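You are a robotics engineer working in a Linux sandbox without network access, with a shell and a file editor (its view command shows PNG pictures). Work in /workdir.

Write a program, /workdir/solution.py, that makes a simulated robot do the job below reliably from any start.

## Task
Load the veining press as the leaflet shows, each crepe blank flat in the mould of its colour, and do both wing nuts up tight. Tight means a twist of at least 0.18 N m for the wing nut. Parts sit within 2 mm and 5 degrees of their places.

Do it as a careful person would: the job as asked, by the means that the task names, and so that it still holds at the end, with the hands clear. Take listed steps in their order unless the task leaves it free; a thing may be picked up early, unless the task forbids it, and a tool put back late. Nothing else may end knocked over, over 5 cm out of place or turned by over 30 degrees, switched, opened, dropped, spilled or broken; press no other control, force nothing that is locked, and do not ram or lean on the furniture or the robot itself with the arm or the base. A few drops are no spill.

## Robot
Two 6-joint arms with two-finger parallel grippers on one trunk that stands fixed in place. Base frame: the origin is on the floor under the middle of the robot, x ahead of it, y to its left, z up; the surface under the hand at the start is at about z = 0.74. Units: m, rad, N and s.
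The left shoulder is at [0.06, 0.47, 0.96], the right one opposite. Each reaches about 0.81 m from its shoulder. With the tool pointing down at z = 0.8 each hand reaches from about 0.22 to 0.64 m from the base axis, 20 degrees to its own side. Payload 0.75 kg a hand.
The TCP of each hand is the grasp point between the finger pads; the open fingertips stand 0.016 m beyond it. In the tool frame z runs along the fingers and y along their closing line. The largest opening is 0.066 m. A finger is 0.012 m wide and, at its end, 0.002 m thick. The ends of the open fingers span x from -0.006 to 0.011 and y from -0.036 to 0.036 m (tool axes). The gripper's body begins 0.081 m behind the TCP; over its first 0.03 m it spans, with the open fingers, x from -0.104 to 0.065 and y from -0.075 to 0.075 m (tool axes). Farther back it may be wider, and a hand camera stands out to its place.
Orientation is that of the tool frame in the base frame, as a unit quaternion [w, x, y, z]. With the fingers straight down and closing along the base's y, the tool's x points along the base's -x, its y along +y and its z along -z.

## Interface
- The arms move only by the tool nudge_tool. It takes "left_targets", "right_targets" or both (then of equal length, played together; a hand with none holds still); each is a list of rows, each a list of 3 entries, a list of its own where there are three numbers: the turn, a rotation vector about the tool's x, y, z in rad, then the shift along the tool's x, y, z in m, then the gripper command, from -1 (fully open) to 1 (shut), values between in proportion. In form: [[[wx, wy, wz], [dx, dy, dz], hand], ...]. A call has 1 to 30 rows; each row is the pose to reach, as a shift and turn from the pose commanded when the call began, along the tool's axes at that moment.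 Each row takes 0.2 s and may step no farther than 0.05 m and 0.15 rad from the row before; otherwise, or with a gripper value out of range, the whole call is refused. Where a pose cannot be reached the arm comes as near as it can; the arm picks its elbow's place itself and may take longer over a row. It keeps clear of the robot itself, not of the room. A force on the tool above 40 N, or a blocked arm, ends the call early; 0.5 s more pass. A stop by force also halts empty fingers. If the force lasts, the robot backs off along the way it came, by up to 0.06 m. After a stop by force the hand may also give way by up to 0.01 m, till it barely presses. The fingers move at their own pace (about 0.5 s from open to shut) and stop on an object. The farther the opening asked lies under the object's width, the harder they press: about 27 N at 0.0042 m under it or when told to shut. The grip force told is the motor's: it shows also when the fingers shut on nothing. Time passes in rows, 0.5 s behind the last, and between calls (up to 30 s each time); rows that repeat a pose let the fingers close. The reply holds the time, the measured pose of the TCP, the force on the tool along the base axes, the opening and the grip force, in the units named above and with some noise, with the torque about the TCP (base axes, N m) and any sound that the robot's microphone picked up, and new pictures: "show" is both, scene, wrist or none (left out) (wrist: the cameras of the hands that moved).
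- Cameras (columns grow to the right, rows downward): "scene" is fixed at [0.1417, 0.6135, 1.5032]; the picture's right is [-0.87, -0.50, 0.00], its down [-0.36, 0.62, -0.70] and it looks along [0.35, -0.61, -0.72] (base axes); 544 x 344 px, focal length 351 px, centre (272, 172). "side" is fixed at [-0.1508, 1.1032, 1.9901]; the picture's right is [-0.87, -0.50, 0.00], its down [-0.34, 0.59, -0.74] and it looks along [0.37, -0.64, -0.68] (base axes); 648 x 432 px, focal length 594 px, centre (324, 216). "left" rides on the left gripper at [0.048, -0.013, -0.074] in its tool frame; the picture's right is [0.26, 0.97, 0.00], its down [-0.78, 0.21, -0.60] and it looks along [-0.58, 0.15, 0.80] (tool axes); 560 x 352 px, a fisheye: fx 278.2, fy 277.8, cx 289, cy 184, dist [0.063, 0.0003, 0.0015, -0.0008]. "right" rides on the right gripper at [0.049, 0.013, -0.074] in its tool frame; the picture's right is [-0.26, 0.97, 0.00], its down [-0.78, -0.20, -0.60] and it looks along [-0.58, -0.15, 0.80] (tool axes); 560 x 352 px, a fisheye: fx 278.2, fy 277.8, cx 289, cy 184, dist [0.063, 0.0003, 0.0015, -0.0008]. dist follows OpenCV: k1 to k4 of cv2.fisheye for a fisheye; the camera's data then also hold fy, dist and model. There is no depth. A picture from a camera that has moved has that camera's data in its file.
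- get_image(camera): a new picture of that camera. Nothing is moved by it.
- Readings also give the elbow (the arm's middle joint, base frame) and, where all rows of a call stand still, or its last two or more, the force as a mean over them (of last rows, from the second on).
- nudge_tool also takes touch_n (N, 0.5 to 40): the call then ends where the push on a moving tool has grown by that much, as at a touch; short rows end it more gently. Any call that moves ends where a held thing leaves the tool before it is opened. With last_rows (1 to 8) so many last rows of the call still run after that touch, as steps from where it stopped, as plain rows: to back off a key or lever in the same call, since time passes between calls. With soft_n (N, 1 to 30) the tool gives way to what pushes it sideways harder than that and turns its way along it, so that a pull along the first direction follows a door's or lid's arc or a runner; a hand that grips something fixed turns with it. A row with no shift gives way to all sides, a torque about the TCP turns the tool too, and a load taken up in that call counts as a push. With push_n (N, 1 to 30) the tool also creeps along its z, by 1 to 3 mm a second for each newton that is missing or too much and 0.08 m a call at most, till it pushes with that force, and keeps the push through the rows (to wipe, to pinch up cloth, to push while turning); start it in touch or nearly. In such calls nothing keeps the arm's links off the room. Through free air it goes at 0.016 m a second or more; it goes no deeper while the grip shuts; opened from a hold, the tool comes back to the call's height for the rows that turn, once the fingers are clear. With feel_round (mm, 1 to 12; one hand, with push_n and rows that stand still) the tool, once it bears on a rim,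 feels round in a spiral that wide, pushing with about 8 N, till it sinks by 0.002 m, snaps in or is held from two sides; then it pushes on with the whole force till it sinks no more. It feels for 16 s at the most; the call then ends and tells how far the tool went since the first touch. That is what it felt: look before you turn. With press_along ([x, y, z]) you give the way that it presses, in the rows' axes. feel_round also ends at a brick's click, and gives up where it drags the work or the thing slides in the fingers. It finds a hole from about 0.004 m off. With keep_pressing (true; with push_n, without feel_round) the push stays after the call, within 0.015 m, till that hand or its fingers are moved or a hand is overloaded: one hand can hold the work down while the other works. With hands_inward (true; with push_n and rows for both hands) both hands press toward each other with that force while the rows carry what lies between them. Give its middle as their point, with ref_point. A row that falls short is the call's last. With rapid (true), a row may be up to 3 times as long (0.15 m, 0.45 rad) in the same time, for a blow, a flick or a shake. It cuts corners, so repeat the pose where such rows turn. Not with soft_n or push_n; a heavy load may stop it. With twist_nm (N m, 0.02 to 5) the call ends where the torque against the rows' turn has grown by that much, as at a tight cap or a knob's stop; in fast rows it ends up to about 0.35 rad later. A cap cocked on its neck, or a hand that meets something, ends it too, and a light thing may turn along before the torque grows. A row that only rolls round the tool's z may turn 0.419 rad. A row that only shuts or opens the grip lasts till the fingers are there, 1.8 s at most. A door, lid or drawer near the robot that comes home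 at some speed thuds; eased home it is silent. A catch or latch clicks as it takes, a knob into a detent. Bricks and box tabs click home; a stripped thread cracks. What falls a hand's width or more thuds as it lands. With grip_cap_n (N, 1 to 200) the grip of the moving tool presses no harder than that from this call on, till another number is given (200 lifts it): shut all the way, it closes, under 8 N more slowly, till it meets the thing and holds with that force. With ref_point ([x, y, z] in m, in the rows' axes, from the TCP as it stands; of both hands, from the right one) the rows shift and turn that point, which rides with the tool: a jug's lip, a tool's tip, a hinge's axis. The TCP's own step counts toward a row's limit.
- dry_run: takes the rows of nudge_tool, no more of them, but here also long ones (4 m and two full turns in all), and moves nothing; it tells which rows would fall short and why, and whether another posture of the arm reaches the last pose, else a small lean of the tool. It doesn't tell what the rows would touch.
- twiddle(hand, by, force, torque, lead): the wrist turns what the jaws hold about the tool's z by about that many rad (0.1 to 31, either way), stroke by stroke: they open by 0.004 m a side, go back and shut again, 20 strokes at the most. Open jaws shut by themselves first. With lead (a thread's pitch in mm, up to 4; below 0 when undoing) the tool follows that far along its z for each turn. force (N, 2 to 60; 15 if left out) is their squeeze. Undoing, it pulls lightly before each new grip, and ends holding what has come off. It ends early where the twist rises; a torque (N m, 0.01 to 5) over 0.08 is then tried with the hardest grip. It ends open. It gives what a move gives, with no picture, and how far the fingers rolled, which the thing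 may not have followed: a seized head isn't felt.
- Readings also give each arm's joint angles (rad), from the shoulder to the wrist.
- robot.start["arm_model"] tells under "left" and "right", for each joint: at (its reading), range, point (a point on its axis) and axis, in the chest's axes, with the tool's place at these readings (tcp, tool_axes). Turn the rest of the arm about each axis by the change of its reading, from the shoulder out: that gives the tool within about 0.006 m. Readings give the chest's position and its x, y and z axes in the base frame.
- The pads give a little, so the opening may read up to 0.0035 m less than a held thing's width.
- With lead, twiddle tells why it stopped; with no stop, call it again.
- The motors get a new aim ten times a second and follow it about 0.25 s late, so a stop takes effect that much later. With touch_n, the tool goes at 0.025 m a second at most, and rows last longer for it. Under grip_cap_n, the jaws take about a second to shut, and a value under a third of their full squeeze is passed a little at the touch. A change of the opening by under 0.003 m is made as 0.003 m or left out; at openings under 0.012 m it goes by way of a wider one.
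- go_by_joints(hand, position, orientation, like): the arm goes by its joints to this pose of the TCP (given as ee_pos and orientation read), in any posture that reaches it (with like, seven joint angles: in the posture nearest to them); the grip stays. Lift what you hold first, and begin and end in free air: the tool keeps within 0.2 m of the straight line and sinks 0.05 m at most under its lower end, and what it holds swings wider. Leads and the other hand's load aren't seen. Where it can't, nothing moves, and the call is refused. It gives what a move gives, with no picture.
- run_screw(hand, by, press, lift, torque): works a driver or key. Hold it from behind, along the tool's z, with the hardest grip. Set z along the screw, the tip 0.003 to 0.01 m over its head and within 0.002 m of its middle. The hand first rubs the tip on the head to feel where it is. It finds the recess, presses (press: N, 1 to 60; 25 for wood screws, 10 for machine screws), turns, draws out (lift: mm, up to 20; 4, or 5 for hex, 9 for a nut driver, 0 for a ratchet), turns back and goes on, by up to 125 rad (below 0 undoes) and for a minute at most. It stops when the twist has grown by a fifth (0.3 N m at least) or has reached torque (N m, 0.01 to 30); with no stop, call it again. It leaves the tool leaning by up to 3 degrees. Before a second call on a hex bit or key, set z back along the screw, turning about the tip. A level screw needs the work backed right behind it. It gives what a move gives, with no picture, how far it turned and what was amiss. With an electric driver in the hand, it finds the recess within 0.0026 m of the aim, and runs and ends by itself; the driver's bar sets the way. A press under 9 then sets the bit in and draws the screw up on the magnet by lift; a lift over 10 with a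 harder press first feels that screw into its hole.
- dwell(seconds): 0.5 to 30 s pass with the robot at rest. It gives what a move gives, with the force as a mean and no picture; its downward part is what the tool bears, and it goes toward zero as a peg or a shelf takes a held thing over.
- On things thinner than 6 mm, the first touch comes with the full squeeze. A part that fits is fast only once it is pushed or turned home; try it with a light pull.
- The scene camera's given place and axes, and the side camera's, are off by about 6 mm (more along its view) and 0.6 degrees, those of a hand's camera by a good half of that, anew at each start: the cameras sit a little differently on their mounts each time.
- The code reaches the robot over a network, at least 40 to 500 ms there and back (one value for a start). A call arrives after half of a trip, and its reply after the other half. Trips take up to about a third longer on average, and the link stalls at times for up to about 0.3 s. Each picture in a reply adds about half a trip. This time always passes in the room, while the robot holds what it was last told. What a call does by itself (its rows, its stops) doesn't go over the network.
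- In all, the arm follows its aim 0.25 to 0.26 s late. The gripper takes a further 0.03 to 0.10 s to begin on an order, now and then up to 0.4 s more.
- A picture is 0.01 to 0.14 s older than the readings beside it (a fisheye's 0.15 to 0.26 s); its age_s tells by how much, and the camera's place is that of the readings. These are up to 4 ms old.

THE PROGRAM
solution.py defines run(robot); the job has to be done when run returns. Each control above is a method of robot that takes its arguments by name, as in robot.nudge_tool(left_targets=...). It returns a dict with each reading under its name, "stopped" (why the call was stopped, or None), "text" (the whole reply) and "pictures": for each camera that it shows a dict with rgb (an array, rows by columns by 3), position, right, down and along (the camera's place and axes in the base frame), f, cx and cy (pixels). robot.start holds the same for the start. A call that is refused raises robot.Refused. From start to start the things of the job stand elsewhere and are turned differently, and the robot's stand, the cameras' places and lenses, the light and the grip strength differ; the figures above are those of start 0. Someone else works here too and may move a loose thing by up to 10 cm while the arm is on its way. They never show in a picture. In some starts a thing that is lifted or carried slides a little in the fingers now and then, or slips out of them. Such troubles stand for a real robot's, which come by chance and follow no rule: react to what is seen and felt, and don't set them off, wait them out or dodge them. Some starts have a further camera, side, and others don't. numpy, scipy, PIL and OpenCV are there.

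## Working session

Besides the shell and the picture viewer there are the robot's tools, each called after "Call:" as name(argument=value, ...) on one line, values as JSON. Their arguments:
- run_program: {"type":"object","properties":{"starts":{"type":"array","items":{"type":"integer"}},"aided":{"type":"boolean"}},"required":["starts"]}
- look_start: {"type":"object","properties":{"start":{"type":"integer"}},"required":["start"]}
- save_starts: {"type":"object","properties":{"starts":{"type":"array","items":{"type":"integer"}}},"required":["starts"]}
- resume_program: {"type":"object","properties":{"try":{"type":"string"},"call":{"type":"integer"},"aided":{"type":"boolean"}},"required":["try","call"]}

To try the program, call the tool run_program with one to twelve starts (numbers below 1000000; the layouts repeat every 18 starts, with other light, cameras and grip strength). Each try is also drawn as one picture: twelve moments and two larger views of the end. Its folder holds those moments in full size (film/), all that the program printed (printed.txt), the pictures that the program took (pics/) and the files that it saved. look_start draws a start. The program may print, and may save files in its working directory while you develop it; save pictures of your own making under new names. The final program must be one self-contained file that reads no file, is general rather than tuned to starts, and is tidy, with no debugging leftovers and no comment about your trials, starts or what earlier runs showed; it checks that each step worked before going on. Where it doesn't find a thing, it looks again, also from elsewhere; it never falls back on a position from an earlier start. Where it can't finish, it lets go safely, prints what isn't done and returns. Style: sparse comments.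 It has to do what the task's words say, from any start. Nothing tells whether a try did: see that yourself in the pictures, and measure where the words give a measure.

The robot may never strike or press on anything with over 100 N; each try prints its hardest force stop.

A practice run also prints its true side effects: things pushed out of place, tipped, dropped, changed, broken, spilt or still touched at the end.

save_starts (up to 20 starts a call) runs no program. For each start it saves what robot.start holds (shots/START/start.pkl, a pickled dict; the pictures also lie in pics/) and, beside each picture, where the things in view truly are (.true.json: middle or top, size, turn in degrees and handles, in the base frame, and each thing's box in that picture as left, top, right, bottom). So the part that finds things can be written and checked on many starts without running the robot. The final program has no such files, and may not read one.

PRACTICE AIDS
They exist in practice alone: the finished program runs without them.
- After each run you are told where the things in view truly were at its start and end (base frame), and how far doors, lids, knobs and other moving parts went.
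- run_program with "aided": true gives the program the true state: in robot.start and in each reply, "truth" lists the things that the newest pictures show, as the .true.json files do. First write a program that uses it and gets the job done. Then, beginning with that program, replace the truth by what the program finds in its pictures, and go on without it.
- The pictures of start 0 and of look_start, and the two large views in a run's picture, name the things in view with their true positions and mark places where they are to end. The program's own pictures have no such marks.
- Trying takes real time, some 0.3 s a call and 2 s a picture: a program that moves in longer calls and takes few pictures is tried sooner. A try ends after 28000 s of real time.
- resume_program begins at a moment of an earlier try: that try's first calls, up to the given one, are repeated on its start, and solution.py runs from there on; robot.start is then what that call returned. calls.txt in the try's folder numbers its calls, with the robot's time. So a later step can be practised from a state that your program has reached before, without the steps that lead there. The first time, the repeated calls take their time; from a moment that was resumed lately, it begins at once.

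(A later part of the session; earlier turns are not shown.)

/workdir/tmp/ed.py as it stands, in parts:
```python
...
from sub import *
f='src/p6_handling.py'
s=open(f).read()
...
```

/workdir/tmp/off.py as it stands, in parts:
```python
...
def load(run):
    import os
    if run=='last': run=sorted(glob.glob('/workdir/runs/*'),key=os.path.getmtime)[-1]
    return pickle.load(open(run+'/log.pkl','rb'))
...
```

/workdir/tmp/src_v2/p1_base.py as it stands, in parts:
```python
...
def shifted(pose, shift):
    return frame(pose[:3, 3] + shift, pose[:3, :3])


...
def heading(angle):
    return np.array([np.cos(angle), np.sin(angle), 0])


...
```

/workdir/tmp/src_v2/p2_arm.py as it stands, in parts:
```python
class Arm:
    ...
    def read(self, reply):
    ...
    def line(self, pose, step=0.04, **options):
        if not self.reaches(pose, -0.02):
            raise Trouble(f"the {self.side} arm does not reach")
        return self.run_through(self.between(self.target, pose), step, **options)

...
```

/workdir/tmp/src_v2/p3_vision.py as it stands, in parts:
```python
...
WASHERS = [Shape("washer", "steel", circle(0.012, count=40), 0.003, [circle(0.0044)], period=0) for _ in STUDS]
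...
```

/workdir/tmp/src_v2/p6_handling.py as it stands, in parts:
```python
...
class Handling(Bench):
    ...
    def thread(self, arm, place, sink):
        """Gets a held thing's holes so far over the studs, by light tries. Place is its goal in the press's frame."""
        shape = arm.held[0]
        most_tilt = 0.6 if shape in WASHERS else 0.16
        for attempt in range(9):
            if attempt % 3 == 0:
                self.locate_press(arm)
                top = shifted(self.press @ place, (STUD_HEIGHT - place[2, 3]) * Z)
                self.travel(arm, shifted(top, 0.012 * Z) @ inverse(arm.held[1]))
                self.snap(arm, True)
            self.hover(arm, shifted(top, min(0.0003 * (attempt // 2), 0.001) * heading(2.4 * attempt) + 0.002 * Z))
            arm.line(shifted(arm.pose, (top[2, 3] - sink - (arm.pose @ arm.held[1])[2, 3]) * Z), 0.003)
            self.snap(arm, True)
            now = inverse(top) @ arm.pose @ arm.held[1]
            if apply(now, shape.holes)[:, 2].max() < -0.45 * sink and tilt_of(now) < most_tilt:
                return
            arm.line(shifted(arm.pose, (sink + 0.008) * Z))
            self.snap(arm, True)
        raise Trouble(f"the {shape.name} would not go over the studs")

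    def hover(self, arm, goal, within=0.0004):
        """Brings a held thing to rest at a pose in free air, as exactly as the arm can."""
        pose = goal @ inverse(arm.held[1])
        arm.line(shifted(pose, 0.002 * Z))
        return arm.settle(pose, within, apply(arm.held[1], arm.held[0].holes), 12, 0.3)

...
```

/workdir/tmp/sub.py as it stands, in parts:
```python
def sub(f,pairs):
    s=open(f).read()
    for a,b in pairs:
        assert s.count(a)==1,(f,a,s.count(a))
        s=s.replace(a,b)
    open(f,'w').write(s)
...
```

```bash
cd /workdir && python3 - <<'E'
exec(open('tmp/sub.py').read())
sub('src/p6_handling.py',[('''        shape = arm.held[0]
        most_tilt = 0.6 if shape in WASHERS else 0.16
''','''        shape, drift = arm.held[0], 0 * Z
        most_tilt = 0.6 if shape in WASHERS else 0.16
'''),('''            self.hover(arm, shifted(top, min(0.0003 * (attempt // 2), 0.001) * heading(2.4 * attempt) + 0.002 * Z))
            arm.line(shifted(arm.pose, (top[2, 3] - sink - (arm.pose @ arm.held[1])[2, 3]) * Z), 0.003)
''','''            search = min(0.0003 * (attempt // 2), 0.001) * heading(2.4 * attempt)
            self.hover(arm, shifted(top, search - 0.6 * drift + 0.002 * Z))
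            start = arm.pose
            arm.line(shifted(start, (top[2, 3] - sink - (start @ arm.held[1])[2, 3]) * Z), 0.003)
            drift += ((arm.pose - start)[:3, 3] * [1, 1, 0] - drift) / (attempt + 1)
''')])
E
awk 'length>120' src/*; ./build.sh dev/dbg.py dev/setup.py dev/full.py; diff -r src tmp/src_v2
```

```text
diff -r src/p6_handling.py tmp/src_v2/p6_handling.py
319c319
<         shape, drift = arm.held[0], 0 * Z
---
>         shape = arm.held[0]
327,331c327,328
<             search = min(0.0003 * (attempt // 2), 0.001) * heading(2.4 * attempt)
<             self.hover(arm, shifted(top, search - 0.6 * drift + 0.002 * Z))
<             start = arm.pose
<             arm.line(shifted(start, (top[2, 3] - sink - (start @ arm.held[1])[2, 3]) * Z), 0.003)
<             drift += ((arm.pose - start)[:3, 3] * [1, 1, 0] - drift) / (attempt + 1)
---
>             self.hover(arm, shifted(top, min(0.0003 * (attempt // 2), 0.001) * heading(2.4 * attempt) + 0.002 * Z))
>             arm.line(shifted(arm.pose, (top[2, 3] - sink - (arm.pose @ arm.held[1])[2, 3]) * Z), 0.003)
```

Call:
run_program(starts=[42,43,44,45,46,47,48,49])

```text
start 42: the program ran to its end; ended at 2344 s after 1255 calls; force stops 0; side effects: none; picture: runs/082_start42/film.png
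truly, at the start (base frame, m): veining press base middle [0.506, -0.053, 0.788], turned -166.0 degrees; leaf mould middle [0.571, 0.263, 0.773], turned -76.0 degrees; wired leaf blank middle [0.684, -0.303, 0.767], turned -93.0 degrees; petal mould middle [0.424, 0.225, 0.773], turned -76.0 degrees; wired petal blank middle [0.619, -0.3, 0.767], turned -93.0 degrees; cover mould middle [0.645, 0.281, 0.773], turned -76.0 degrees; pressure plate middle [0.497, 0.244, 0.773], turned -76.0 degrees; thick washer middle [0.487, -0.234, 0.767], turned -93.0 degrees; thick washer middle [0.481, -0.354, 0.767], turned -93.0 degrees; wing nut middle [0.615, -0.173, 0.748], turned -40.0 degrees; wing nut middle [0.531, -0.396, 0.766], turned 170.0 degrees; yellow t-shirt middle [0.568, 0.568, 0.775], its own corners (two of the hem, then the upper outer ends) [[0.628, 0.593, 0.741], [0.578, 0.546, 0.741], [0.464, 0.58, 0.742], [0.544, 0.608, 0.741]], the middle of its top edge [0.553, 0.589, 0.817], 17% lying open; blank board middle [0.584, -0.298, 0.755], turned -93.0 degrees; blue linen napkin middle [0.527, -0.61, 0.76], its own corners [[0.514, -0.612, 0.741], [0.455, -0.666, 0.741], [0.544, -0.642, 0.787], [0.643, -0.587, 0.741]], 16% lying open; mould board middle [0.534, 0.253, 0.753], turned -76.0 degrees
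truly, at the end (base frame, m): veining press base middle [0.305, -0.018, 0.788], turned 172.0 degrees; leaf mould middle [0.305, -0.017, 0.769], turned 173.0 degrees; wired leaf blank middle [0.305, -0.017, 0.773], turned -8.0 degrees; petal mould middle [0.305, -0.017, 0.783], turned 173.0 degrees; wired petal blank middle [0.304, -0.018, 0.787], turned -8.0 degrees; cover mould middle [0.305, -0.018, 0.797], turned 173.0 degrees; pressure plate middle [0.305, -0.019, 0.811], turned 172.0 degrees; thick washer middle [0.239, -0.01, 0.819], turned 70.0 degrees; thick washer middle [0.37, -0.027, 0.819], turned 30.0 degrees; wing nut middle [0.239, -0.009, 0.831], turned 2.0 degrees; wing nut middle [0.37, -0.026, 0.831], turned -11.0 degrees; mould board middle [0.534, 0.253, 0.753], turned -76.0 degrees; yellow t-shirt middle [0.568, 0.568, 0.775], its own corners (two of the hem, then the upper outer ends) [[0.628, 0.593, 0.741], [0.578, 0.546, 0.741], [0.464, 0.58, 0.742], [0.544, 0.608, 0.741]], the middle of its top edge [0.553, 0.589, 0.817], 17% lying open; blue linen napkin middle [0.527, -0.61, 0.76], its own corners [[0.514, -0.612, 0.741], [0.455, -0.666, 0.741], [0.544, -0.642, 0.787], [0.643, -0.587, 0.741]], 16% lying open; blank board middle [0.581, -0.298, 0.755], turned -97.0 degrees
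Trouble: the studs were not found
Trouble: the right arm does not reach
Done.

start 43: the program ran to its end; ended at 2632 s after 1464 calls; force stops 0; side effects: none; picture: runs/082_start43/film.png
truly, at the start (base frame, m): veining press base middle [0.591, 0.035, 0.788], turned -55.0 degrees; leaf mould middle [0.567, 0.282, 0.773], turned -84.0 degrees; wired leaf blank middle [0.691, -0.347, 0.767], turned -90.0 degrees; petal mould middle [0.416, 0.266, 0.773], turned -84.0 degrees; wired petal blank middle [0.626, -0.347, 0.767], turned -90.0 degrees; cover mould middle [0.643, 0.29, 0.773], turned -84.0 degrees; pressure plate middle [0.492, 0.274, 0.773], turned -84.0 degrees; thick washer middle [0.491, -0.287, 0.767], turned -90.0 degrees; thick washer middle [0.491, -0.407, 0.767], turned -90.0 degrees; wing nut middle [0.608, -0.166, 0.748], turned -178.0 degrees; wing nut middle [0.511, -0.357, 0.766], turned 68.0 degrees; blank board middle [0.591, -0.347, 0.755], turned -90.0 degrees; blue linen napkin middle [0.527, -0.61, 0.76], its own corners [[0.514, -0.612, 0.741], [0.455, -0.666, 0.741], [0.544, -0.642, 0.787], [0.643, -0.587, 0.741]], 16% lying open; mould board middle [0.529, 0.278, 0.753], turned -84.0 degrees
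truly, at the end (base frame, m): veining press base middle [0.304, -0.021, 0.788], turned -30.0 degrees; leaf mould middle [0.303, -0.021, 0.769], turned 150.0 degrees; wired leaf blank middle [0.303, -0.022, 0.773], turned 150.0 degrees; petal mould middle [0.304, -0.021, 0.783], turned 150.0 degrees; wired petal blank middle [0.304, -0.021, 0.787], turned 149.0 degrees; cover mould middle [0.303, -0.022, 0.797], turned 150.0 degrees; pressure plate middle [0.303, -0.022, 0.811], turned 150.0 degrees; thick washer middle [0.247, 0.011, 0.819], turned 91.0 degrees; thick washer middle [0.36, -0.055, 0.819], turned 48.0 degrees; wing nut middle [0.361, -0.055, 0.831], turned -26.0 degrees; wing nut middle [0.247, 0.012, 0.831], turned 8.0 degrees; mould board middle [0.529, 0.278, 0.753], turned -84.0 degrees; yellow t-shirt middle [0.568, 0.568, 0.775], its own corners (two of the hem, then the upper outer ends) [[0.628, 0.593, 0.741], [0.578, 0.546, 0.741], [0.464, 0.58, 0.742], [0.544, 0.608, 0.741]], the middle of its top edge [0.553, 0.589, 0.817], 17% lying open; blank board middle [0.587, -0.346, 0.755], turned -91.0 degrees; blue linen napkin middle [0.527, -0.61, 0.76], its own corners [[0.514, -0.612, 0.741], [0.455, -0.666, 0.741], [0.544, -0.642, 0.787], [0.643, -0.587, 0.741]], 16% lying open
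Trouble: the leaf blank is not under the fingers
Trouble: the right arm was stopped on its way
Trouble: the wing nut is not in the fingers as it was
Trouble: a wing nut has tipped in the fingers
Done.

start 44: the program ran to its end; ended at 4830 s after 2162 calls; force stops 0; side effects: none; picture: runs/082_start44/film.png
truly, at the start (base frame, m): veining press base middle [0.581, 0.029, 0.788], turned 179.0 degrees; leaf mould middle [0.557, 0.275, 0.773], turned -78.0 degrees; wired leaf blank middle [0.676, -0.292, 0.767], turned -84.0 degrees; petal mould middle [0.408, 0.244, 0.773], turned -78.0 degrees; wired petal blank middle [0.612, -0.298, 0.767], turned -84.0 degrees; cover mould middle [0.631, 0.291, 0.773], turned -78.0 degrees; pressure plate middle [0.482, 0.26, 0.773], turned -78.0 degrees; thick washer middle [0.472, -0.251, 0.767], turned -84.0 degrees; thick washer middle [0.483, -0.371, 0.767], turned -84.0 degrees; wing nut middle [0.714, -0.369, 0.766], turned -135.0 degrees; wing nut middle [0.55, -0.407, 0.766], turned -66.0 degrees; blank board middle [0.577, -0.301, 0.755], turned -84.0 degrees; blue linen napkin middle [0.527, -0.61, 0.76], its own corners [[0.514, -0.612, 0.741], [0.455, -0.666, 0.741], [0.544, -0.642, 0.787], [0.643, -0.587, 0.741]], 16% lying open; mould board middle [0.519, 0.267, 0.753], turned -78.0 degrees
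truly, at the end (base frame, m): veining press base middle [0.303, -0.016, 0.788], turned 158.0 degrees; leaf mould middle [0.303, -0.016, 0.769], turned 158.0 degrees; wired leaf blank middle [0.303, -0.016, 0.773], turned 157.0 degrees; petal mould middle [0.303, -0.016, 0.783], turned 158.0 degrees; wired petal blank middle [0.303, -0.017, 0.787], turned 158.0 degrees; cover mould middle [0.304, -0.016, 0.797], turned 158.0 degrees; pressure plate middle [0.304, -0.017, 0.811], turned 158.0 degrees; thick washer middle [0.243, 0.008, 0.819], turned 72.0 degrees; thick washer middle [0.365, -0.041, 0.819], turned 115.0 degrees; wing nut middle [0.75, -0.366, 0.75], turned -35.0 degrees; wing nut middle [0.242, 0.009, 0.831], turned -108.0 degrees; mould board middle [0.519, 0.267, 0.753], turned -78.0 degrees; blank board middle [0.571, -0.301, 0.755], turned -86.0 degrees; blue linen napkin middle [0.527, -0.61, 0.76], its own corners [[0.514, -0.612, 0.741], [0.455, -0.666, 0.741], [0.544, -0.642, 0.787], [0.643, -0.587, 0.741]], 16% lying open; yellow t-shirt middle [0.568, 0.573, 0.774], its own corners (two of the hem, then the upper outer ends) [[0.628, 0.593, 0.741], [0.578, 0.546, 0.741], [0.464, 0.58, 0.743], [0.544, 0.608, 0.741]], the middle of its top edge [0.554, 0.602, 0.812], 17% lying open
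Trouble: the cover mould is not in the fingers as it was
Trouble: the fingers missed the wing nut
Trouble: the wing nut was not found
Trouble: the wing nut was not found
Trouble: the wing nut was not found
Trouble: the wing nut was not found
Trouble: the wing nut was not found
Trouble: the wing nut was not found
Trouble: the wing nut was not found
Trouble: the wing nut was not found
Trouble: the wing nut was not found
Trouble: the wing nut was not found
Trouble: the wing nut was not found
Not done: second wing nut, check of the first wing nut

start 45: the program ran to its end; ended at 2684 s after 1466 calls; force stops 0; side effects: none; picture: runs/082_start45/film.png
truly, at the start (base frame, m): veining press base middle [0.526, 0.013, 0.788], turned -151.0 degrees; leaf mould middle [0.56, 0.256, 0.773], turned -96.0 degrees; wired leaf blank middle [0.678, -0.264, 0.767], turned -92.0 degrees; petal mould middle [0.409, 0.273, 0.773], turned -96.0 degrees; wired petal blank middle [0.613, -0.262, 0.767], turned -92.0 degrees; cover mould middle [0.636, 0.248, 0.773], turned -96.0 degrees; pressure plate middle [0.485, 0.265, 0.773], turned -96.0 degrees; thick washer middle [0.48, -0.198, 0.767], turned -92.0 degrees; thick washer middle [0.476, -0.318, 0.767], turned -92.0 degrees; wing nut middle [0.679, -0.136, 0.747], turned -23.0 degrees; wing nut middle [0.556, -0.337, 0.766], turned -55.0 degrees; blank board middle [0.578, -0.261, 0.755], turned -92.0 degrees; mould board middle [0.523, 0.26, 0.753], turned -96.0 degrees
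truly, at the end (base frame, m): veining press base middle [0.32, -0.038, 0.788], turned -169.0 degrees; leaf mould middle [0.319, -0.039, 0.769], turned -169.0 degrees; wired leaf blank middle [0.32, -0.039, 0.773], turned 11.0 degrees; petal mould middle [0.32, -0.039, 0.783], turned -169.0 degrees; wired petal blank middle [0.32, -0.039, 0.787], turned 10.0 degrees; cover mould middle [0.321, -0.038, 0.797], turned -169.0 degrees; pressure plate middle [0.32, -0.039, 0.811], turned -169.0 degrees; thick washer middle [0.385, -0.026, 0.819], turned 24.0 degrees; thick washer middle [0.256, -0.051, 0.819], turned 61.0 degrees; wing nut middle [0.255, -0.051, 0.831], turned 3.0 degrees; wing nut middle [0.385, -0.026, 0.831], turned -8.0 degrees; blue linen napkin middle [0.527, -0.56, 0.76], its own corners [[0.515, -0.562, 0.741], [0.455, -0.616, 0.741], [0.544, -0.592, 0.787], [0.643, -0.537, 0.741]], 16% lying open; mould board middle [0.523, 0.26, 0.753], turned -96.0 degrees; blank board middle [0.575, -0.261, 0.755], turned -87.0 degrees; yellow t-shirt middle [0.568, 0.618, 0.775], its own corners (two of the hem, then the upper outer ends) [[0.628, 0.643, 0.741], [0.577, 0.596, 0.741], [0.464, 0.63, 0.742], [0.544, 0.658, 0.741]], the middle of its top edge [0.552, 0.639, 0.817], 17% lying open
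Done.

start 46: the program ran to its end; ended at 2492 s after 1142 calls; force stops 0; side effects: none; picture: runs/082_start46/film.png
truly, at the start (base frame, m): veining press base middle [0.612, 0.074, 0.788], turned 66.0 degrees; leaf mould middle [0.555, 0.358, 0.773], turned -109.0 degrees; wired leaf blank middle [0.685, -0.205, 0.767], turned -90.0 degrees; petal mould middle [0.412, 0.408, 0.773], turned -109.0 degrees; wired petal blank middle [0.62, -0.205, 0.767], turned -90.0 degrees; cover mould middle [0.627, 0.333, 0.773], turned -109.0 degrees; pressure plate middle [0.484, 0.383, 0.773], turned -109.0 degrees; thick washer middle [0.485, -0.145, 0.767], turned -90.0 degrees; thick washer middle [0.485, -0.265, 0.767], turned -90.0 degrees; wing nut middle [0.593, -0.347, 0.748], turned -122.0 degrees; wing nut middle [0.55, -0.265, 0.768], turned -90.0 degrees; blank board middle [0.585, -0.205, 0.755], turned -90.0 degrees; blue linen napkin middle [0.527, -0.51, 0.76], its own corners [[0.514, -0.512, 0.741], [0.455, -0.566, 0.741], [0.544, -0.542, 0.787], [0.643, -0.487, 0.741]], 16% lying open
truly, at the end (base frame, m): veining press base middle [0.317, -0.036, 0.788], turned 19.0 degrees; leaf mould middle [0.317, -0.036, 0.769], turned -161.0 degrees; wired leaf blank middle [0.318, -0.036, 0.773], turned 19.0 degrees; petal mould middle [0.316, -0.036, 0.783], turned -161.0 degrees; wired petal blank middle [0.317, -0.035, 0.787], turned 19.0 degrees; cover mould middle [0.317, -0.036, 0.797], turned -161.0 degrees; pressure plate middle [0.318, -0.036, 0.811], turned -161.0 degrees; thick washer middle [0.379, -0.015, 0.819], turned 49.0 degrees; thick washer middle [0.255, -0.057, 0.819], turned 98.0 degrees; wing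 nut middle [0.254, -0.057, 0.831], turned 9.0 degrees; wing nut middle [0.379, -0.014, 0.831], turned -24.0 degrees; mould board middle [0.52, 0.371, 0.753], turned -109.0 degrees; blue linen napkin middle [0.527, -0.51, 0.76], its own corners [[0.514, -0.512, 0.741], [0.455, -0.566, 0.741], [0.544, -0.542, 0.787], [0.643, -0.487, 0.741]], 16% lying open; blank board middle [0.576, -0.207, 0.755], turned -78.0 degrees; yellow t-shirt middle [0.568, 0.668, 0.775], its own corners (two of the hem, then the upper outer ends) [[0.628, 0.693, 0.741], [0.578, 0.646, 0.741], [0.464, 0.68, 0.742], [0.544, 0.708, 0.741]], the middle of its top edge [0.553, 0.689, 0.817], 17% lying open
Trouble: the right arm does not reach
Done.

start 47: the program ran to its end; ended at 2535 s after 1457 calls; force stops 0; side effects: none; picture: runs/082_start47/film.png
truly, at the start (base frame, m): veining press base middle [0.529, -0.037, 0.788], turned 9.0 degrees; leaf mould middle [0.593, 0.286, 0.773], turned -89.0 degrees; wired leaf blank middle [0.674, -0.351, 0.767], turned -99.0 degrees; petal mould middle [0.441, 0.284, 0.773], turned -89.0 degrees; wired petal blank middle [0.61, -0.341, 0.767], turned -99.0 degrees; cover mould middle [0.669, 0.287, 0.773], turned -89.0 degrees; pressure plate middle [0.517, 0.285, 0.773], turned -89.0 degrees; thick washer middle [0.487, -0.26, 0.767], turned -99.0 degrees; thick washer middle [0.467, -0.379, 0.767], turned -99.0 degrees; wing nut middle [0.596, -0.434, 0.766], turned 122.0 degrees; wing nut middle [0.518, -0.328, 0.766], turned 93.0 degrees; yellow t-shirt middle [0.568, 0.568, 0.775], its own corners (two of the hem, then the upper outer ends) [[0.628, 0.593, 0.741], [0.578, 0.546, 0.741], [0.464, 0.58, 0.742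], [0.544, 0.608, 0.741]], the middle of its top edge [0.553, 0.589, 0.817], 17% lying open; blank board middle [0.576, -0.335, 0.755], turned -99.0 degrees; blue linen napkin middle [0.527, -0.61, 0.76], its own corners [[0.514, -0.612, 0.741], [0.455, -0.666, 0.741], [0.544, -0.642, 0.787], [0.643, -0.587, 0.741]], 16% lying open; mould board middle [0.555, 0.286, 0.753], turned -89.0 degrees
truly, at the end (base frame, m): veining press base middle [0.306, -0.031, 0.788], turned 2.0 degrees; leaf mould middle [0.305, -0.03, 0.769], turned -178.0 degrees; wired leaf blank middle [0.306, -0.031, 0.773], turned 2.0 degrees; petal mould middle [0.305, -0.031, 0.783], turned -178.0 degrees; wired petal blank middle [0.307, -0.031, 0.787], turned 2.0 degrees; cover mould middle [0.305, -0.03, 0.797], turned -178.0 degrees; pressure plate middle [0.307, -0.031, 0.811], turned -178.0 degrees; thick washer middle [0.372, -0.029, 0.819], turned 51.0 degrees; thick washer middle [0.24, -0.033, 0.819], turned 30.0 degrees; wing nut middle [0.24, -0.033, 0.831], turned -60.0 degrees; wing nut middle [0.372, -0.028, 0.831], turned -110.0 degrees; mould board middle [0.555, 0.286, 0.753], turned -89.0 degrees; blank board middle [0.573, -0.335, 0.755], turned -104.0 degrees; yellow t-shirt middle [0.568, 0.568, 0.775], its own corners (two of the hem, then the upper outer ends) [[0.628, 0.593, 0.741], [0.578, 0.546, 0.741], [0.464, 0.58, 0.742], [0.544, 0.608, 0.741]], the middle of its top edge [0.553, 0.589, 0.817], 17% lying open; blue linen napkin middle [0.527, -0.61, 0.76], its own corners [[0.514, -0.612, 0.741], [0.455, -0.666, 0.741], [0.544, -0.642, 0.787], [0.643, -0.587, 0.741]], 16% lying open
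Trouble: the petal blank is not under the fingers
Done.

start 48: the program ran to its end; ended at 2061 s after 1151 calls; force stops 0; side effects: none; picture: runs/082_start48/film.png
truly, at the start (base frame, m): veining press base middle [0.602, -0.088, 0.788], turned 11.0 degrees; leaf mould middle [0.556, 0.261, 0.773], turned -117.0 degrees; wired leaf blank middle [0.681, -0.296, 0.767], turned -89.0 degrees; petal mould middle [0.42, 0.329, 0.773], turned -117.0 degrees; wired petal blank middle [0.616, -0.297, 0.767], turned -89.0 degrees; cover mould middle [0.624, 0.227, 0.773], turned -117.0 degrees; pressure plate middle [0.488, 0.295, 0.773], turned -117.0 degrees; thick washer middle [0.48, -0.238, 0.767], turned -89.0 degrees; thick washer middle [0.482, -0.358, 0.767], turned -89.0 degrees; wing nut middle [0.575, -0.22, 0.766], turned 158.0 degrees; wing nut middle [0.542, -0.318, 0.766], turned -102.0 degrees; mould board middle [0.522, 0.278, 0.753], turned -117.0 degrees; blank board middle [0.581, -0.297, 0.755], turned -89.0 degrees; blue linen napkin middle [0.527, -0.61, 0.76], its own corners [[0.514, -0.612, 0.741], [0.455, -0.666, 0.741], [0.544, -0.642, 0.787], [0.643, -0.587, 0.741]], 16% lying open
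truly, at the end (base frame, m): veining press base middle [0.316, -0.016, 0.788], turned -10.0 degrees; leaf mould middle [0.317, -0.015, 0.769], turned 170.0 degrees; wired leaf blank middle [0.316, -0.015, 0.773], turned -11.0 degrees; petal mould middle [0.315, -0.015, 0.783], turned 170.0 degrees; wired petal blank middle [0.315, -0.015, 0.787], turned -11.0 degrees; cover mould middle [0.315, -0.016, 0.797], turned 170.0 degrees; pressure plate middle [0.315, -0.015, 0.811], turned 170.0 degrees; thick washer middle [0.251, -0.003, 0.819], turned 74.0 degrees; thick washer middle [0.381, -0.027, 0.819], turned 47.0 degrees; wing nut middle [0.251, -0.004, 0.831], turned 5.0 degrees; wing nut middle [0.381, -0.027, 0.831], turned -7.0 degrees; mould board middle [0.522, 0.278, 0.753], turned -117.0 degrees; blank board middle [0.578, -0.296, 0.755], turned -91.0 degrees; yellow t-shirt middle [0.568, 0.568, 0.775], its own corners (two of the hem, then the upper outer ends) [[0.628, 0.593, 0.741], [0.578, 0.546, 0.741], [0.464, 0.58, 0.742], [0.544, 0.608, 0.741]], the middle of its top edge [0.553, 0.589, 0.817], 17% lying open; blue linen napkin middle [0.527, -0.61, 0.76], its own corners [[0.514, -0.612, 0.741], [0.455, -0.666, 0.741], [0.544, -0.642, 0.787], [0.643, -0.587, 0.741]], 16% lying open
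Done.

start 49: the program ran to its end; ended at 2360 s after 1242 calls; force stops 0; side effects: none; picture: runs/082_start49/film.png
truly, at the start (base frame, m): veining press base middle [0.551, 0.013, 0.788], turned 16.0 degrees; leaf mould middle [0.552, 0.257, 0.773], turned -109.0 degrees; wired leaf blank middle [0.686, -0.342, 0.767], turned -92.0 degrees; petal mould middle [0.408, 0.307, 0.773], turned -109.0 degrees; wired petal blank middle [0.621, -0.34, 0.767], turned -92.0 degrees; cover mould middle [0.624, 0.232, 0.773], turned -109.0 degrees; pressure plate middle [0.48, 0.282, 0.773], turned -109.0 degrees; thick washer middle [0.488, -0.275, 0.767], turned -92.0 degrees; thick washer middle [0.484, -0.395, 0.767], turned -92.0 degrees; wing nut middle [0.613, -0.428, 0.766], turned 155.0 degrees; wing nut middle [0.561, -0.333, 0.766], turned 82.0 degrees; yellow t-shirt middle [0.568, 0.568, 0.775], its own corners (two of the hem, then the upper outer ends) [[0.628, 0.593, 0.741], [0.578, 0.546, 0.741], [0.464, 0.58, 0.742], [0.544, 0.608, 0.741]], the middle of its top edge [0.552, 0.589, 0.817], 17% lying open; blank board middle [0.586, -0.339, 0.755], turned -92.0 degrees; mould board middle [0.516, 0.269, 0.753], turned -109.0 degrees
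truly, at the end (base frame, m): veining press base middle [0.311, -0.048, 0.788], turned -7.0 degrees; leaf mould middle [0.311, -0.047, 0.769], turned 173.0 degrees; wired leaf blank middle [0.311, -0.048, 0.773], turned -7.0 degrees; petal mould middle [0.311, -0.048, 0.783], turned 173.0 degrees; wired petal blank middle [0.311, -0.048, 0.787], turned -7.0 degrees; cover mould middle [0.312, -0.049, 0.797], turned 173.0 degrees; pressure plate middle [0.311, -0.049, 0.811], turned 173.0 degrees; thick washer middle [0.246, -0.041, 0.819], turned 72.0 degrees; thick washer middle [0.377, -0.057, 0.819], turned 49.0 degrees; wing nut middle [0.246, -0.04, 0.831], turned 4.0 degrees; wing nut middle [0.377, -0.056, 0.831], turned -16.0 degrees; mould board middle [0.516, 0.269, 0.753], turned -109.0 degrees; blank board middle [0.58, -0.339, 0.755], turned -95.0 degrees; yellow t-shirt middle [0.568, 0.568, 0.775], its own corners (two of the hem, then the upper outer ends) [[0.628, 0.593, 0.741], [0.578, 0.546, 0.741], [0.464, 0.58, 0.742], [0.544, 0.608, 0.741]], the middle of its top edge [0.552, 0.589, 0.817], 17% lying open; blue linen napkin middle [0.527, -0.61, 0.76], its own corners [[0.515, -0.612, 0.741], [0.455, -0.666, 0.741], [0.544, -0.642, 0.787], [0.643, -0.587, 0.741]], 16% lying open
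Done.
```

```bash
cd /workdir && cut -c1-210 runs/082_start44/dbg.txt | grep -v "hold \[" | sed -n 1,175p
```

```text
  68 #32 calibrate right ['(562.9 -287.1 740.0 yaw 96.8 tilt 0.0 roll 0)'] [  0.01   7.34 -12.6   70.87  67.02  -6.13] [-2.26  9.45  1.14]
 110 #49 calibrate right ['(559.0 42.7 740.0 yaw 0.6 tilt 0.0 roll 0)'] [ -0.01   3.17 -11.1   70.47  66.79  -5.03] [-1.55  8.53  4.23]
 110 #49 == survey_right OK
 175 #77 calibrate left ['(421.2 250.3 766.0 yaw 103.0 tilt 0.0 roll 0)', '(569.9 284.5 766.0 yaw 103.0 tilt 0.0 roll 0)', '(644.1 301.8 766.0 yaw 102.9 tilt 0.0 roll 0)'] [ -0.01   2.05  -9.45  54.51 -29.41  -
 175 #77 == survey_left OK
 198 #82 measure right press base -> (558.9 42.2 740.0 yaw 0.7 tilt 0.0 roll 0)
 198 #82 locate_top right (558.9 42.2 740.0 yaw 0.7 tilt 0.0 roll 0) moved [-0.12 -0.5   0.09] strain 0.213
 238 #101 calibrate left ['(597.4 39.4 740.0 yaw 0.7 tilt 0.0 roll 0)'] [ -0.01   1.24  -8.58  54.88 -29.51  -8.22] [2.54 8.35 6.68]
 260 #107 measure right press base -> (559.1 42.6 740.0 yaw 1.0 tilt 0.0 roll 0)
 260 #107 locate_top right (559.1 42.6 740.0 yaw 1.0 tilt 0.0 roll 0) moved [0.2  0.36 0.27] strain 0.214
 260 #107 swivel left -2.2 deg
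 260 #107 swivel right -2.5 deg
 260 #107 == join_arms OK
 280 #116 measure right wing nut -> (551.0 -410.2 765.9 yaw -67.5 tilt 90.0 roll -0)
 280 #116 find right wing nut -> (551.0 -410.2 765.9 yaw -67.5 tilt 90.0 roll -0)
 302 #125 measure right wing nut -> (713.7 -387.8 765.9 yaw -137.5 tilt 90.0 roll 1)
 302 #125 find right wing nut -> (713.7 -387.8 765.9 yaw -137.5 tilt 90.0 roll 1)
 302 #125 == note_nuts OK
 302 #125 plan drag left stud -0.066 by [-275.15  -63.35   -0.  ] hand turn -22 expect (304.6 -29.1 740.0 yaw 10.5 tilt 0.0 roll 0)
 330 #131 locate_press left (580.7 19.4 740.0 yaw -1.2 tilt 0.0 roll 0) moved [-0.07 -1.05  0.27] strain 0.213
 353 #142 drag left -> [-266.4   -58.17    0.  ]
 363 #148 measure left press base -> (313.5 -51.7 740.0 yaw -13.5 tilt 0.0 roll -0)
 363 #148 locate_top left (313.5 -51.7 740.0 yaw -13.5 tilt 0.0 roll -0) moved [  0.11 -25.66 -23.39] strain 0.020
 363 #148 plan drag left stud -0.066 by [ 6.53 60.94 -0.  ] hand turn -5 expect (310.4 -12.5 740.0 yaw -34.3 tilt 0.0 roll -0)
 390 #153 locate_press left (314.2 -51.5 740.0 yaw -14.1 tilt 0.0 roll -0) moved [ 0.71  0.24 -0.52] strain 0.020
 406 #162 drag left -> [ 5.75 56.6  -0.  ]
 414 #167 measure left press base -> (311.5 -13.9 740.0 yaw -30.9 tilt 0.0 roll 0)
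 414 #167 locate_top left (311.5 -13.9 740.0 yaw -30.9 tilt 0.0 roll 0) moved [0.44 1.21 2.45] strain -0.015
 448 #183 calibrate left ['(311.7 -13.6 740.0 yaw 149.0 tilt 0.0 roll 0)'] [ -0.03   2.28  -7.42  54.94 -29.95  -8.86] [2.13 7.16 4.62]
 502 #203 calibrate right ['(312.4 -11.2 740.0 yaw 149.0 tilt 0.0 roll 0)'] [ -0.02   4.11 -11.94  70.22  66.12  -4.35] [-0.57  7.93  4.23]
 502 #203 == bring_press OK
 519 #208 measure right blank board -> (571.2 -309.6 740.0 yaw -85.7 tilt 0.0 roll 0)
 538 #217 drag right -> [-44.09  -9.88  -0.  ]
 548 #222 measure right blank board -> (532.2 -321.6 740.0 yaw -90.2 tilt 0.0 roll -0)
 558 #227 measure right blank board -> (531.9 -321.8 740.0 yaw -90.2 tilt 0.0 roll 0)
 558 #227 == bring_board OK
 572 #233 measure left leaf mould -> (561.2 266.0 766.5 yaw 100.9 tilt 0.6 roll 0)
 572 #233 pick left leaf mould at (561.2 266.0 766.5 yaw 100.9 tilt 0.6 roll 0) toolz [ 0.01 -0.1  -1.  ] tooly [-0.98 -0.19  0.01] seat [ 0.3   0.   13.01]
 588 #246    held leaf mould m 0.98 moved [ 1.14 -0.89 -0.59  1.25  0.08  0.14]
 588 #246    picked open 49.2 vs plan [ 0.68 -0.04  0.16  0.95 -0.16  0.06]
 597 #250 locate_press left (311.6 -13.6 740.0 yaw 149.0 tilt 0.0 roll 0) moved [-0.83 -2.47  0.01] strain -0.015
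 606 #255    hover miss 0.37
 629 #269 measure left leaf mould -> (311.2 -12.2 761.8 yaw -31.2 tilt 0.3 roll -0)
 629 #269 == stack_plate_leaf_mould OK
 647 #274 measure right leaf blank -> (631.6 -321.8 766.4 yaw -90.2 tilt 0.3 roll -0)
 647 #274 pick right leaf blank at (631.6 -321.8 766.4 yaw -90.2 tilt 0.3 roll -0) toolz [-0.  0. -1.] tooly [ 1. -0. -0.] seat [ 0.   0.  12.5]
 666 #289    held leaf blank m 0.84 moved [ 0.43  1.04  0.73  0.29 -0.68 -0.12]
 666 #289    picked open 29.8 vs plan [-0.32 -0.06  2.76  0.79 -0.79  0.06]
 676 #293 measure right leaf mould -> (311.8 -10.1 762.0 yaw 148.7 tilt 0.0 roll -0)
 676 #293 locate_top right (311.8 -10.1 740.0 yaw 148.7 tilt 0.0 roll -0) moved [ 0.24  3.57 -0.3 ] strain -0.018
 685 #298    held leaf blank m 0.88 moved [ 0.07  0.15 -1.05 -0.46  1.7   0.43]
 716 #319 in_mould (312.0 -10.4 771.9 yaw 148.6 tilt 0.0 roll 0) [-0.85  0.36  0.28  1.81  0.16 -0.23] play [-0.01 -0.32 -0.  ]
 776 #372 slide_blank right leaf blank -> None
 791 #380 in_mould (311.7 -10.3 772.4 yaw 148.5 tilt 0.0 roll 0) [ 0.05  0.17  0.25  1.42 -0.48  0.24] play [ 0.02 -0.43 -0.  ]
 791 #380 == lay_blank_leaf_blank OK
 806 #385 measure left petal mould -> (412.1 237.5 766.4 yaw 100.9 tilt 0.4 roll -0)
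 806 #385 pick left petal mould at (412.1 237.5 766.4 yaw 100.9 tilt 0.4 roll -0) toolz [ 0.01 -0.1  -0.99] tooly [-0.98 -0.19  0.01] seat [ 0.3   0.   13.01]
 826 #396    held petal mould m 0.92 moved [-0.83 -0.19  0.02  0.48 -0.03  0.04]
 826 #396    picked open 49.2 vs plan [-0.33  0.07  0.26  0.44 -0.2  -0.26]
 840 #401 locate_press left (311.5 -13.7 740.0 yaw 148.9 tilt 0.0 roll 0) moved [-0.33 -3.59  0.25] strain -0.015
 846 #403    held petal mould m 0.97 moved [-1.23  0.37  0.52 -0.22  0.1  -0.07]
 859 #416    hover miss 0.47
 883 #429 measure left petal mould -> (310.4 -12.6 776.1 yaw -31.3 tilt 0.2 roll -0)
 883 #429 == stack_plate_petal_mould OK
 898 #434 measure right petal blank -> (567.1 -321.9 765.8 yaw -90.0 tilt 1.0 roll 0)
 898 #434 pick right petal blank at (567.1 -321.9 765.8 yaw -90.0 tilt 1.0 roll 0) toolz [-0.02 -0.   -1.  ] tooly [ 1.    0.   -0.02] seat [ 0.   0.  12.5]
 912 #444    held petal blank m 0.88 moved [ 0.21  1.38 -0.79 -0.66 -0.18 -0.15]
 912 #444    picked open 29.5 vs plan [-0.19 -0.06  0.45 -0.6  -0.43 -0.11]
 918 #447    held petal blank m 0.77 moved [-0.42 -0.21  0.91  0.35 -1.24 -0.52]
 923 #449 measure right petal mould -> (310.8 -10.4 776.0 yaw 148.5 tilt 0.0 roll 0)
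 923 #449 locate_top right (310.8 -10.4 740.0 yaw 148.5 tilt 0.0 roll 0) moved [-0.71  3.29 -0.45] strain -0.018
 933 #456    held petal blank m 0.84 moved [ 0.04  0.22 -1.42 -0.05  2.14  0.58]
 954 #469 in_mould (311.4 -10.6 785.9 yaw 148.6 tilt 0.0 roll 0) [-0.76  0.02  0.12  0.12 -0.26  0.24] play [ 0.22 -0.05 -0.  ]
 954 #469 == lay_blank_petal_blank OK
 968 #474 measure left cover mould -> (636.1 280.5 766.3 yaw 101.0 tilt 0.3 roll 0)
 968 #474 pick left cover mould at (636.1 280.5 766.3 yaw 101.0 tilt 0.3 roll 0) toolz [ 0.02 -0.09 -1.  ] tooly [-0.98 -0.19 -0.  ] seat [ 0.3   0.   13.01]
 980 #482   STOP left stopped in row 5 (left hand): the held thing left the tool; the commanded pose is now the measured one
 981 #483 !! TROUBLE the cover mould is not in the fingers as it was
 986 #487 recover left -> None
 998 #493 measure left cover mould -> (637.3 283.1 766.3 yaw 98.1 tilt 0.1 roll 0)
 998 #493 pick left cover mould at (637.3 283.1 766.3 yaw 98.1 tilt 0.1 roll 0) toolz [ 0.01 -0.1  -1.  ] tooly [-0.99 -0.14  0.  ] seat [ 0.3   0.   13.01]
1012 #501    picked open 49.2 vs plan [ 0.48 -0.09 -1.91  0.39 -0.16  0.06]
1028 #507 locate_press left (310.8 -12.4 740.0 yaw 148.9 tilt 0.0 roll 0) moved [ 0.08 -2.05  0.43] strain -0.016
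1047 #522    hover miss 0.58
1064 #534 measure left cover mould -> (310.6 -11.9 790.6 yaw -31.4 tilt 0.1 roll -0)
1064 #534 == stack_plate_cover_mould OK
1075 #539 measure left pressure plate -> (486.8 251.8 766.0 yaw 101.0 tilt 0.2 roll 0)
1075 #539 pick left pressure plate at (486.8 251.8 766.0 yaw 101.0 tilt 0.2 roll 0) toolz [ 0.02 -0.1  -1.  ] tooly [-0.98 -0.19  0.  ] seat [ 0.3   0.   13.01]
1091 #550    held pressure plate m 0.94 moved [ 1.05  0.03 -0.85  0.43  0.17  0.36]
1091 #550    picked open 51.1 vs plan [ 0.91 -0.24 -0.78  0.34 -0.21  0.34]
1104 #554 locate_press left (311.2 -13.1 740.0 yaw 148.8 tilt 0.0 roll 0) moved [ 0.33 -0.71 -0.15] strain -0.015
1109 #556    held pressure plate m 0.92 moved [ 0.05 -0.07  5.02  0.86  0.34  0.21]
1113 #559    hover miss 0.36
1130 #572 measure_leaning left pressure plate -> (311.4 -14.0 803.8 yaw -30.9 tilt 0.3 roll -0)
1130 #572 measure left pressure plate -> (311.4 -14.0 803.8 yaw -30.9 tilt 0.3 roll -0)
1130 #572 == stack_plate_pressure_plate OK
1155 #584 measure_leaning right washer -> (432.6 -261.3 766.4 yaw -90.6 tilt 1.2 roll -1)
1155 #584 measure right washer -> (432.6 -261.3 766.4 yaw -90.6 tilt 1.2 roll -1)
1155 #584 pick right washer at (432.6 -261.3 766.4 yaw -90.6 tilt 1.2 roll -1) toolz [ 0.02  0.01 -1.  ] tooly [ 1.   -0.01  0.02] seat [ 0.   0.  13.5]
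1173 #594    held washer m 0.86 moved [-0.33 -0.8   0.    1.84 -0.   -0.01]
1173 #594    picked open 22.8 vs plan [ 0.14 -0.22  0.38  1.71  0.28 -0.06]
1184 #599 locate_press right (311.6 -10.3 740.0 yaw 148.6 tilt 0.0 roll 0) moved [ 0.41  2.84 -0.2 ] strain -0.018
1193 #606    hover miss 0.38
1214 #618 measure right washer -> (254.9 23.0 819.6 yaw 66.1 tilt 2.5 roll -3)
1214 #618 == put_washer_0 OK
1222 #622 measure right washer -> (432.1 -381.7 765.8 yaw -90.8 tilt 1.6 roll 1)
1222 #622 pick right washer at (432.1 -381.7 765.8 yaw -90.8 tilt 1.6 roll 1) toolz [ 0.02 -0.02 -1.  ] tooly [ 1.   -0.01  0.02] seat [ 0.   0.  13.5]
1242 #635    held washer m 0.91 moved [-1.25  0.39  0.   -1.85  1.78  0.04]
1242 #635    picked open 22.8 vs plan [ 0.39 -0.22 -0.33 -1.86  2.41  0.24]
1253 #639 locate_press right (311.9 -10.6 740.0 yaw 148.6 tilt 0.0 roll 0) moved [ 0.36 -0.27  0.  ] strain -0.017
1270 #654    hover miss 0.39
1289 #666 measure right washer -> (367.6 -45.0 817.8 yaw 56.7 tilt 1.0 roll 1)
1289 #666 == put_washer_1 OK
1305 #672 measure right wing nut -> None
1328 #680 measure right wing nut -> (565.6 -439.7 747.9 yaw -26.0 tilt 90.5 roll 16)
1328 #680 find right wing nut -> (565.6 -439.7 747.9 yaw -26.0 tilt 90.5 roll 16)
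1328 #680 pick right wing nut at (565.6 -439.7 747.9 yaw -26.0 tilt 90.5 roll 16) toolz [ 0.07  0.14 -0.99] tooly [0.43 0.89 0.16] seat [-1.02  5.93 16.9 ]
1349 #690    held wing nut m 0.76 moved [-1.03 -1.55  0.01 -0.   -0.    5.58]
1349 #690    picked open 10.8 vs plan [-0.1  -0.71  0.02 -0.12  0.39  5.59]
1359 #695    held wing nut m 0.72 moved [-1.78 -0.17  6.18  3.34  1.59 -0.21]
1359 #695 measure right pressure plate -> (312.0 -11.7 804.0 yaw 149.2 tilt 0.0 roll 0)
1359 #695 locate_top right (312.0 -11.7 740.0 yaw 149.2 tilt 0.0 roll 0) moved [ 0.08 -1.16  0.63] strain -0.016
1359 #695 setting_down nut (312.0 -11.7 821.2 yaw -166.9 tilt 23.5 roll 5) toolz [-0.01  0.89 -0.45] q [0.84 0.56 2.04 1.94 0.7  2.1 ]
1379 #703 put_aside right -> None
1394 #710 measure right wing nut -> None
1425 #722 measure right wing nut -> None
1443 #728 measure right wing nut -> (314.1 -17.9 818.3 yaw 14.7 tilt 0.0 roll 0)
1443 #728 find right wing nut -> (314.1 -17.9 818.3 yaw 14.7 tilt 0.0 roll 0)
1443 #728 pick right wing nut at (314.1 -17.9 818.3 yaw 14.7 tilt 0.0 roll 0) toolz [ 0.  0. -1.] tooly [-0.25  0.97  0.  ] seat [ 0.  0. 19.]
1463 #740    held wing nut m 0.77 moved [-1.29 -0.77  2.6  -0.09 -0.26 -0.81]
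1463 #740    picked open 14.9 vs plan [-1.27 -0.43  2.06 -0.25 -0.26 -0.73]
1476 #744 locate_press right (311.5 -10.9 740.0 yaw 148.6 tilt 0.0 roll 0) moved [-0.55  0.8  -0.59] strain -0.017
1481 #746    held wing nut m 0.58 moved [ 0.1  -0.32  0.   -0.   -0.    0.71]
1496 #759    hover miss 0.88
1532 #778 nut_on_stud right -> (252.9 21.2 828.1 yaw -85.7 tilt 0.0 roll -0)
1740 #916   STOP right stopped in row 4 (right hand): the torque grew by the amount asked; the commanded pose is now the measured one
1746 #921 run_down right -> True
1761 #928 nut_on_stud right -> (242.7 7.6 821.2 yaw -95.2 tilt 0.0 roll -0)
1794 #954 tighten True [0.14, 0.15, 0.08, -0.09, 0.08, 0.18, 0.26, 0.26, 0.36, 0.35, 0.46] idle 0.11
1794 #954 == put_nut_0 OK
1811 #962 measure right wing nut -> (733.0 -388.1 739.4 yaw 113.8 tilt 0.0 roll -0)
1811 #962 pick right wing nut at (733.0 -388.1 739.4 yaw 113.8 tilt 0.0 roll -0) toolz [ 0.4   0.18 -0.9 ] tooly [0.82 0.36 0.43] seat [-0.   -3.04 21.05]
1833 #973   STOP right stopped in row 2 (right hand): the held thing left the tool; the commanded pose is now the measured one
1838 #977 !! TROUBLE the fingers missed the wing nut
1842 #980 recover right -> None
1857 #988 measure right wing nut -> (742.7 -377.7 740.5 yaw 144.9 tilt 0.0 roll -0)
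1878 #997 measure right wing nut -> (743.2 -378.1 739.2 yaw 143.6 tilt 0.0 roll 0)
1902 #1006 measure right wing nut -> None
1940 #1019 measure right wing nut -> None
1973 #1031 measure right wing nut -> None
2001 #1041 find right wing nut TROUBLE the wing nut was not found
2001 #1041 measure left wing nut -> None
2016 #1045 measure left wing nut -> None
2047 #1056 measure left wing nut -> None
2091 #1074 measure left wing nut -> None
2104 #1078 find left wing nut TROUBLE the wing nut was not found
2104 #1078 !! TROUBLE the wing nut was not found
2106 #1081 recover left -> None
2124 #1089 measure right wing nut -> None
2151 #1097 measure right wing nut -> (743.1 -377.7 739.9 yaw -35.7 tilt 0.0 roll 0)
2176 #1107 measure right wing nut -> None
2215 #1121 measure right wing nut -> None
2253 #1138 measure right wing nut -> None
2266 #1144 measure right wing nut -> None
2292 #1152 measure right wing nut -> None
2307 #1157 find right wing nut TROUBLE the wing nut was not found
2309 #1159 measure left wing nut -> None
2356 #1177 measure left wing nut -> None
2364 #1179 measure left wing nut -> None
2383 #1188 measure left wing nut -> None
2394 #1193 find left wing nut TROUBLE the wing nut was not found
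2394 #1193 !! TROUBLE the wing nut was not found
2397 #1196 recover left -> None
2417 #1204 measure right wing nut -> (742.9 -377.9 740.3 yaw 145.4 tilt 0.0 roll -0)
2437 #1212 measure right wing nut -> (742.7 -378.0 739.4 yaw -35.5 tilt 0.0 roll -0)
```

View /workdir/runs/082_start44/film.png

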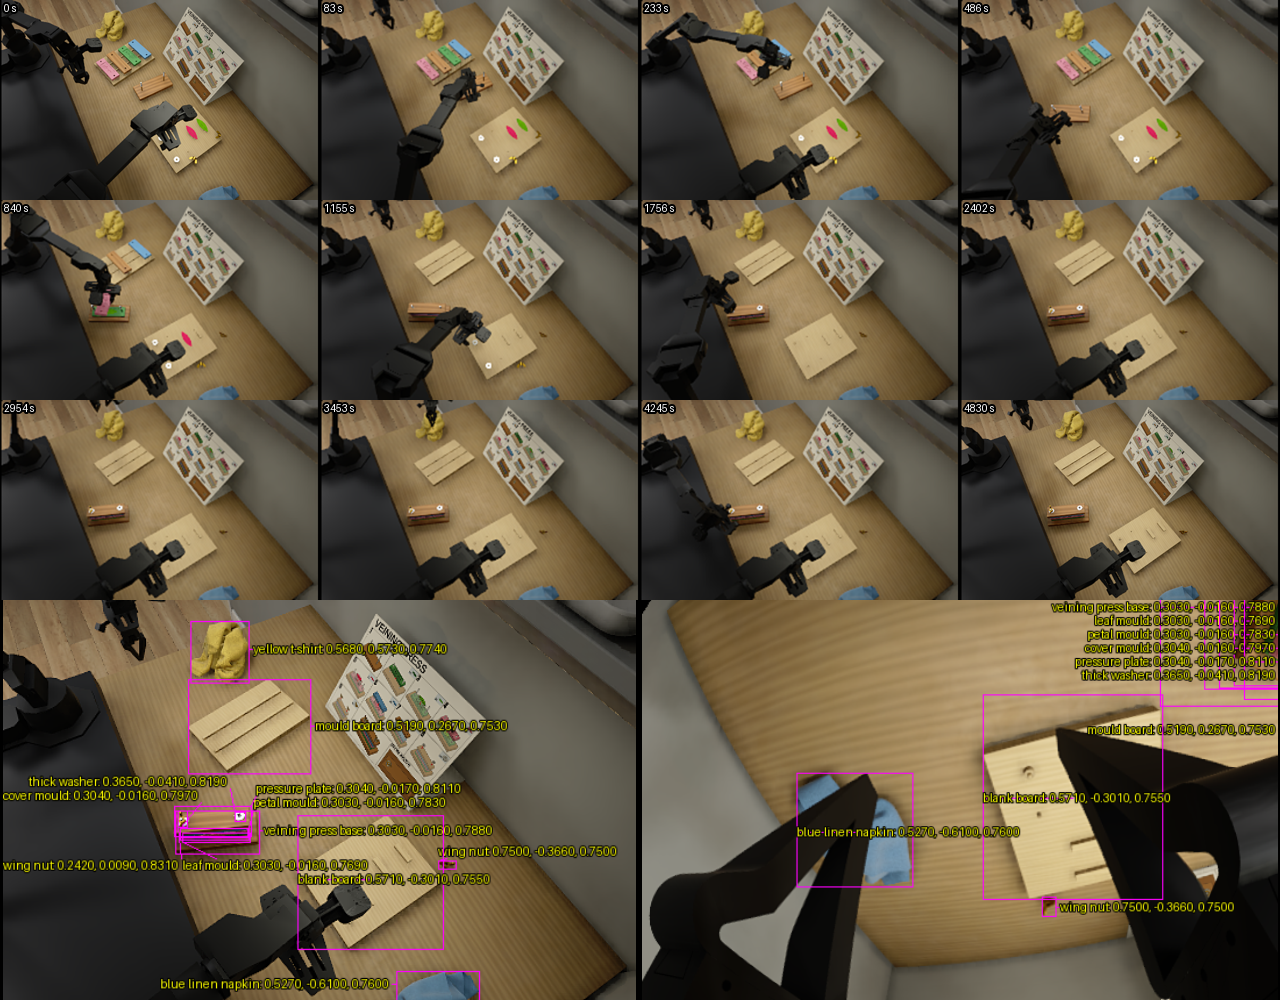

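```bash
cd /workdir && ls shots | head -30; ls shots/0 shots/0/pics; cat > tmp/a6.py <<'E'
import pickle,glob,cv2,numpy as np
ims=[]
for s in range(18):
    try: S=pickle.load(open(f'shots/{s}/start.pkl','rb'))
    except Exception as e: print(s,e);continue
    p=S['pictures']['scene']
    R=np.array([p['right'],p['down'],p['along']]);c=np.array(p['position'])
    xs=np.arange(1.05,0.35,-0.004);ys=np.arange(0.7,-0.8,-0.004)
    G=np.dstack([*np.meshgrid(xs,ys,indexing='ij'),np.full((len(xs),len(ys)),0.74)])
    L=(G-c)@R.T
    u=(p['cx']+p['f']*L[...,0]/L[...,2]).astype(np.float32);v=(p['cy']+p['f']*L[...,1]/L[...,2]).astype(np.float32)
    im=cv2.remap(np.asarray(p['rgb'],np.uint8)[...,::-1].copy(),u,v,cv2.INTER_LINEAR)
    for y in(0.2,0,-0.2): cv2.line(im,(int((0.7-y)/0.004),0),(int((0.7-y)/0.004),200),(0,0,255),1)
    for x in(0.74,0.9): cv2.line(im,(0,int((1.05-x)/0.004)),(400,int((1.05-x)/0.004)),(255,0,0),1)
    cv2.putText(im,str(s),(5,20),0,0.7,(0,255,255),2);ims.append(im)
while len(ims)%4: ims.append(0*ims[0])
cv2.imwrite('tmp/a.png',np.vstack([np.hstack(ims[i:i+4]) for i in range(0,len(ims),4)]))
E
python3 tmp/a6.py
```

```text
0
1
10
11
12
13
14
15
16
17
2
3
4
5
6
7
8
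9
shots/0:
pics
start.pkl

shots/0/pics:
000_left.json
000_left.png
000_left.true.json
000_right.json
000_right.png
000_right.true.json
000_scene.json
000_scene.png
000_scene.true.json
000_side.json
000_side.png
000_side.true.json
```

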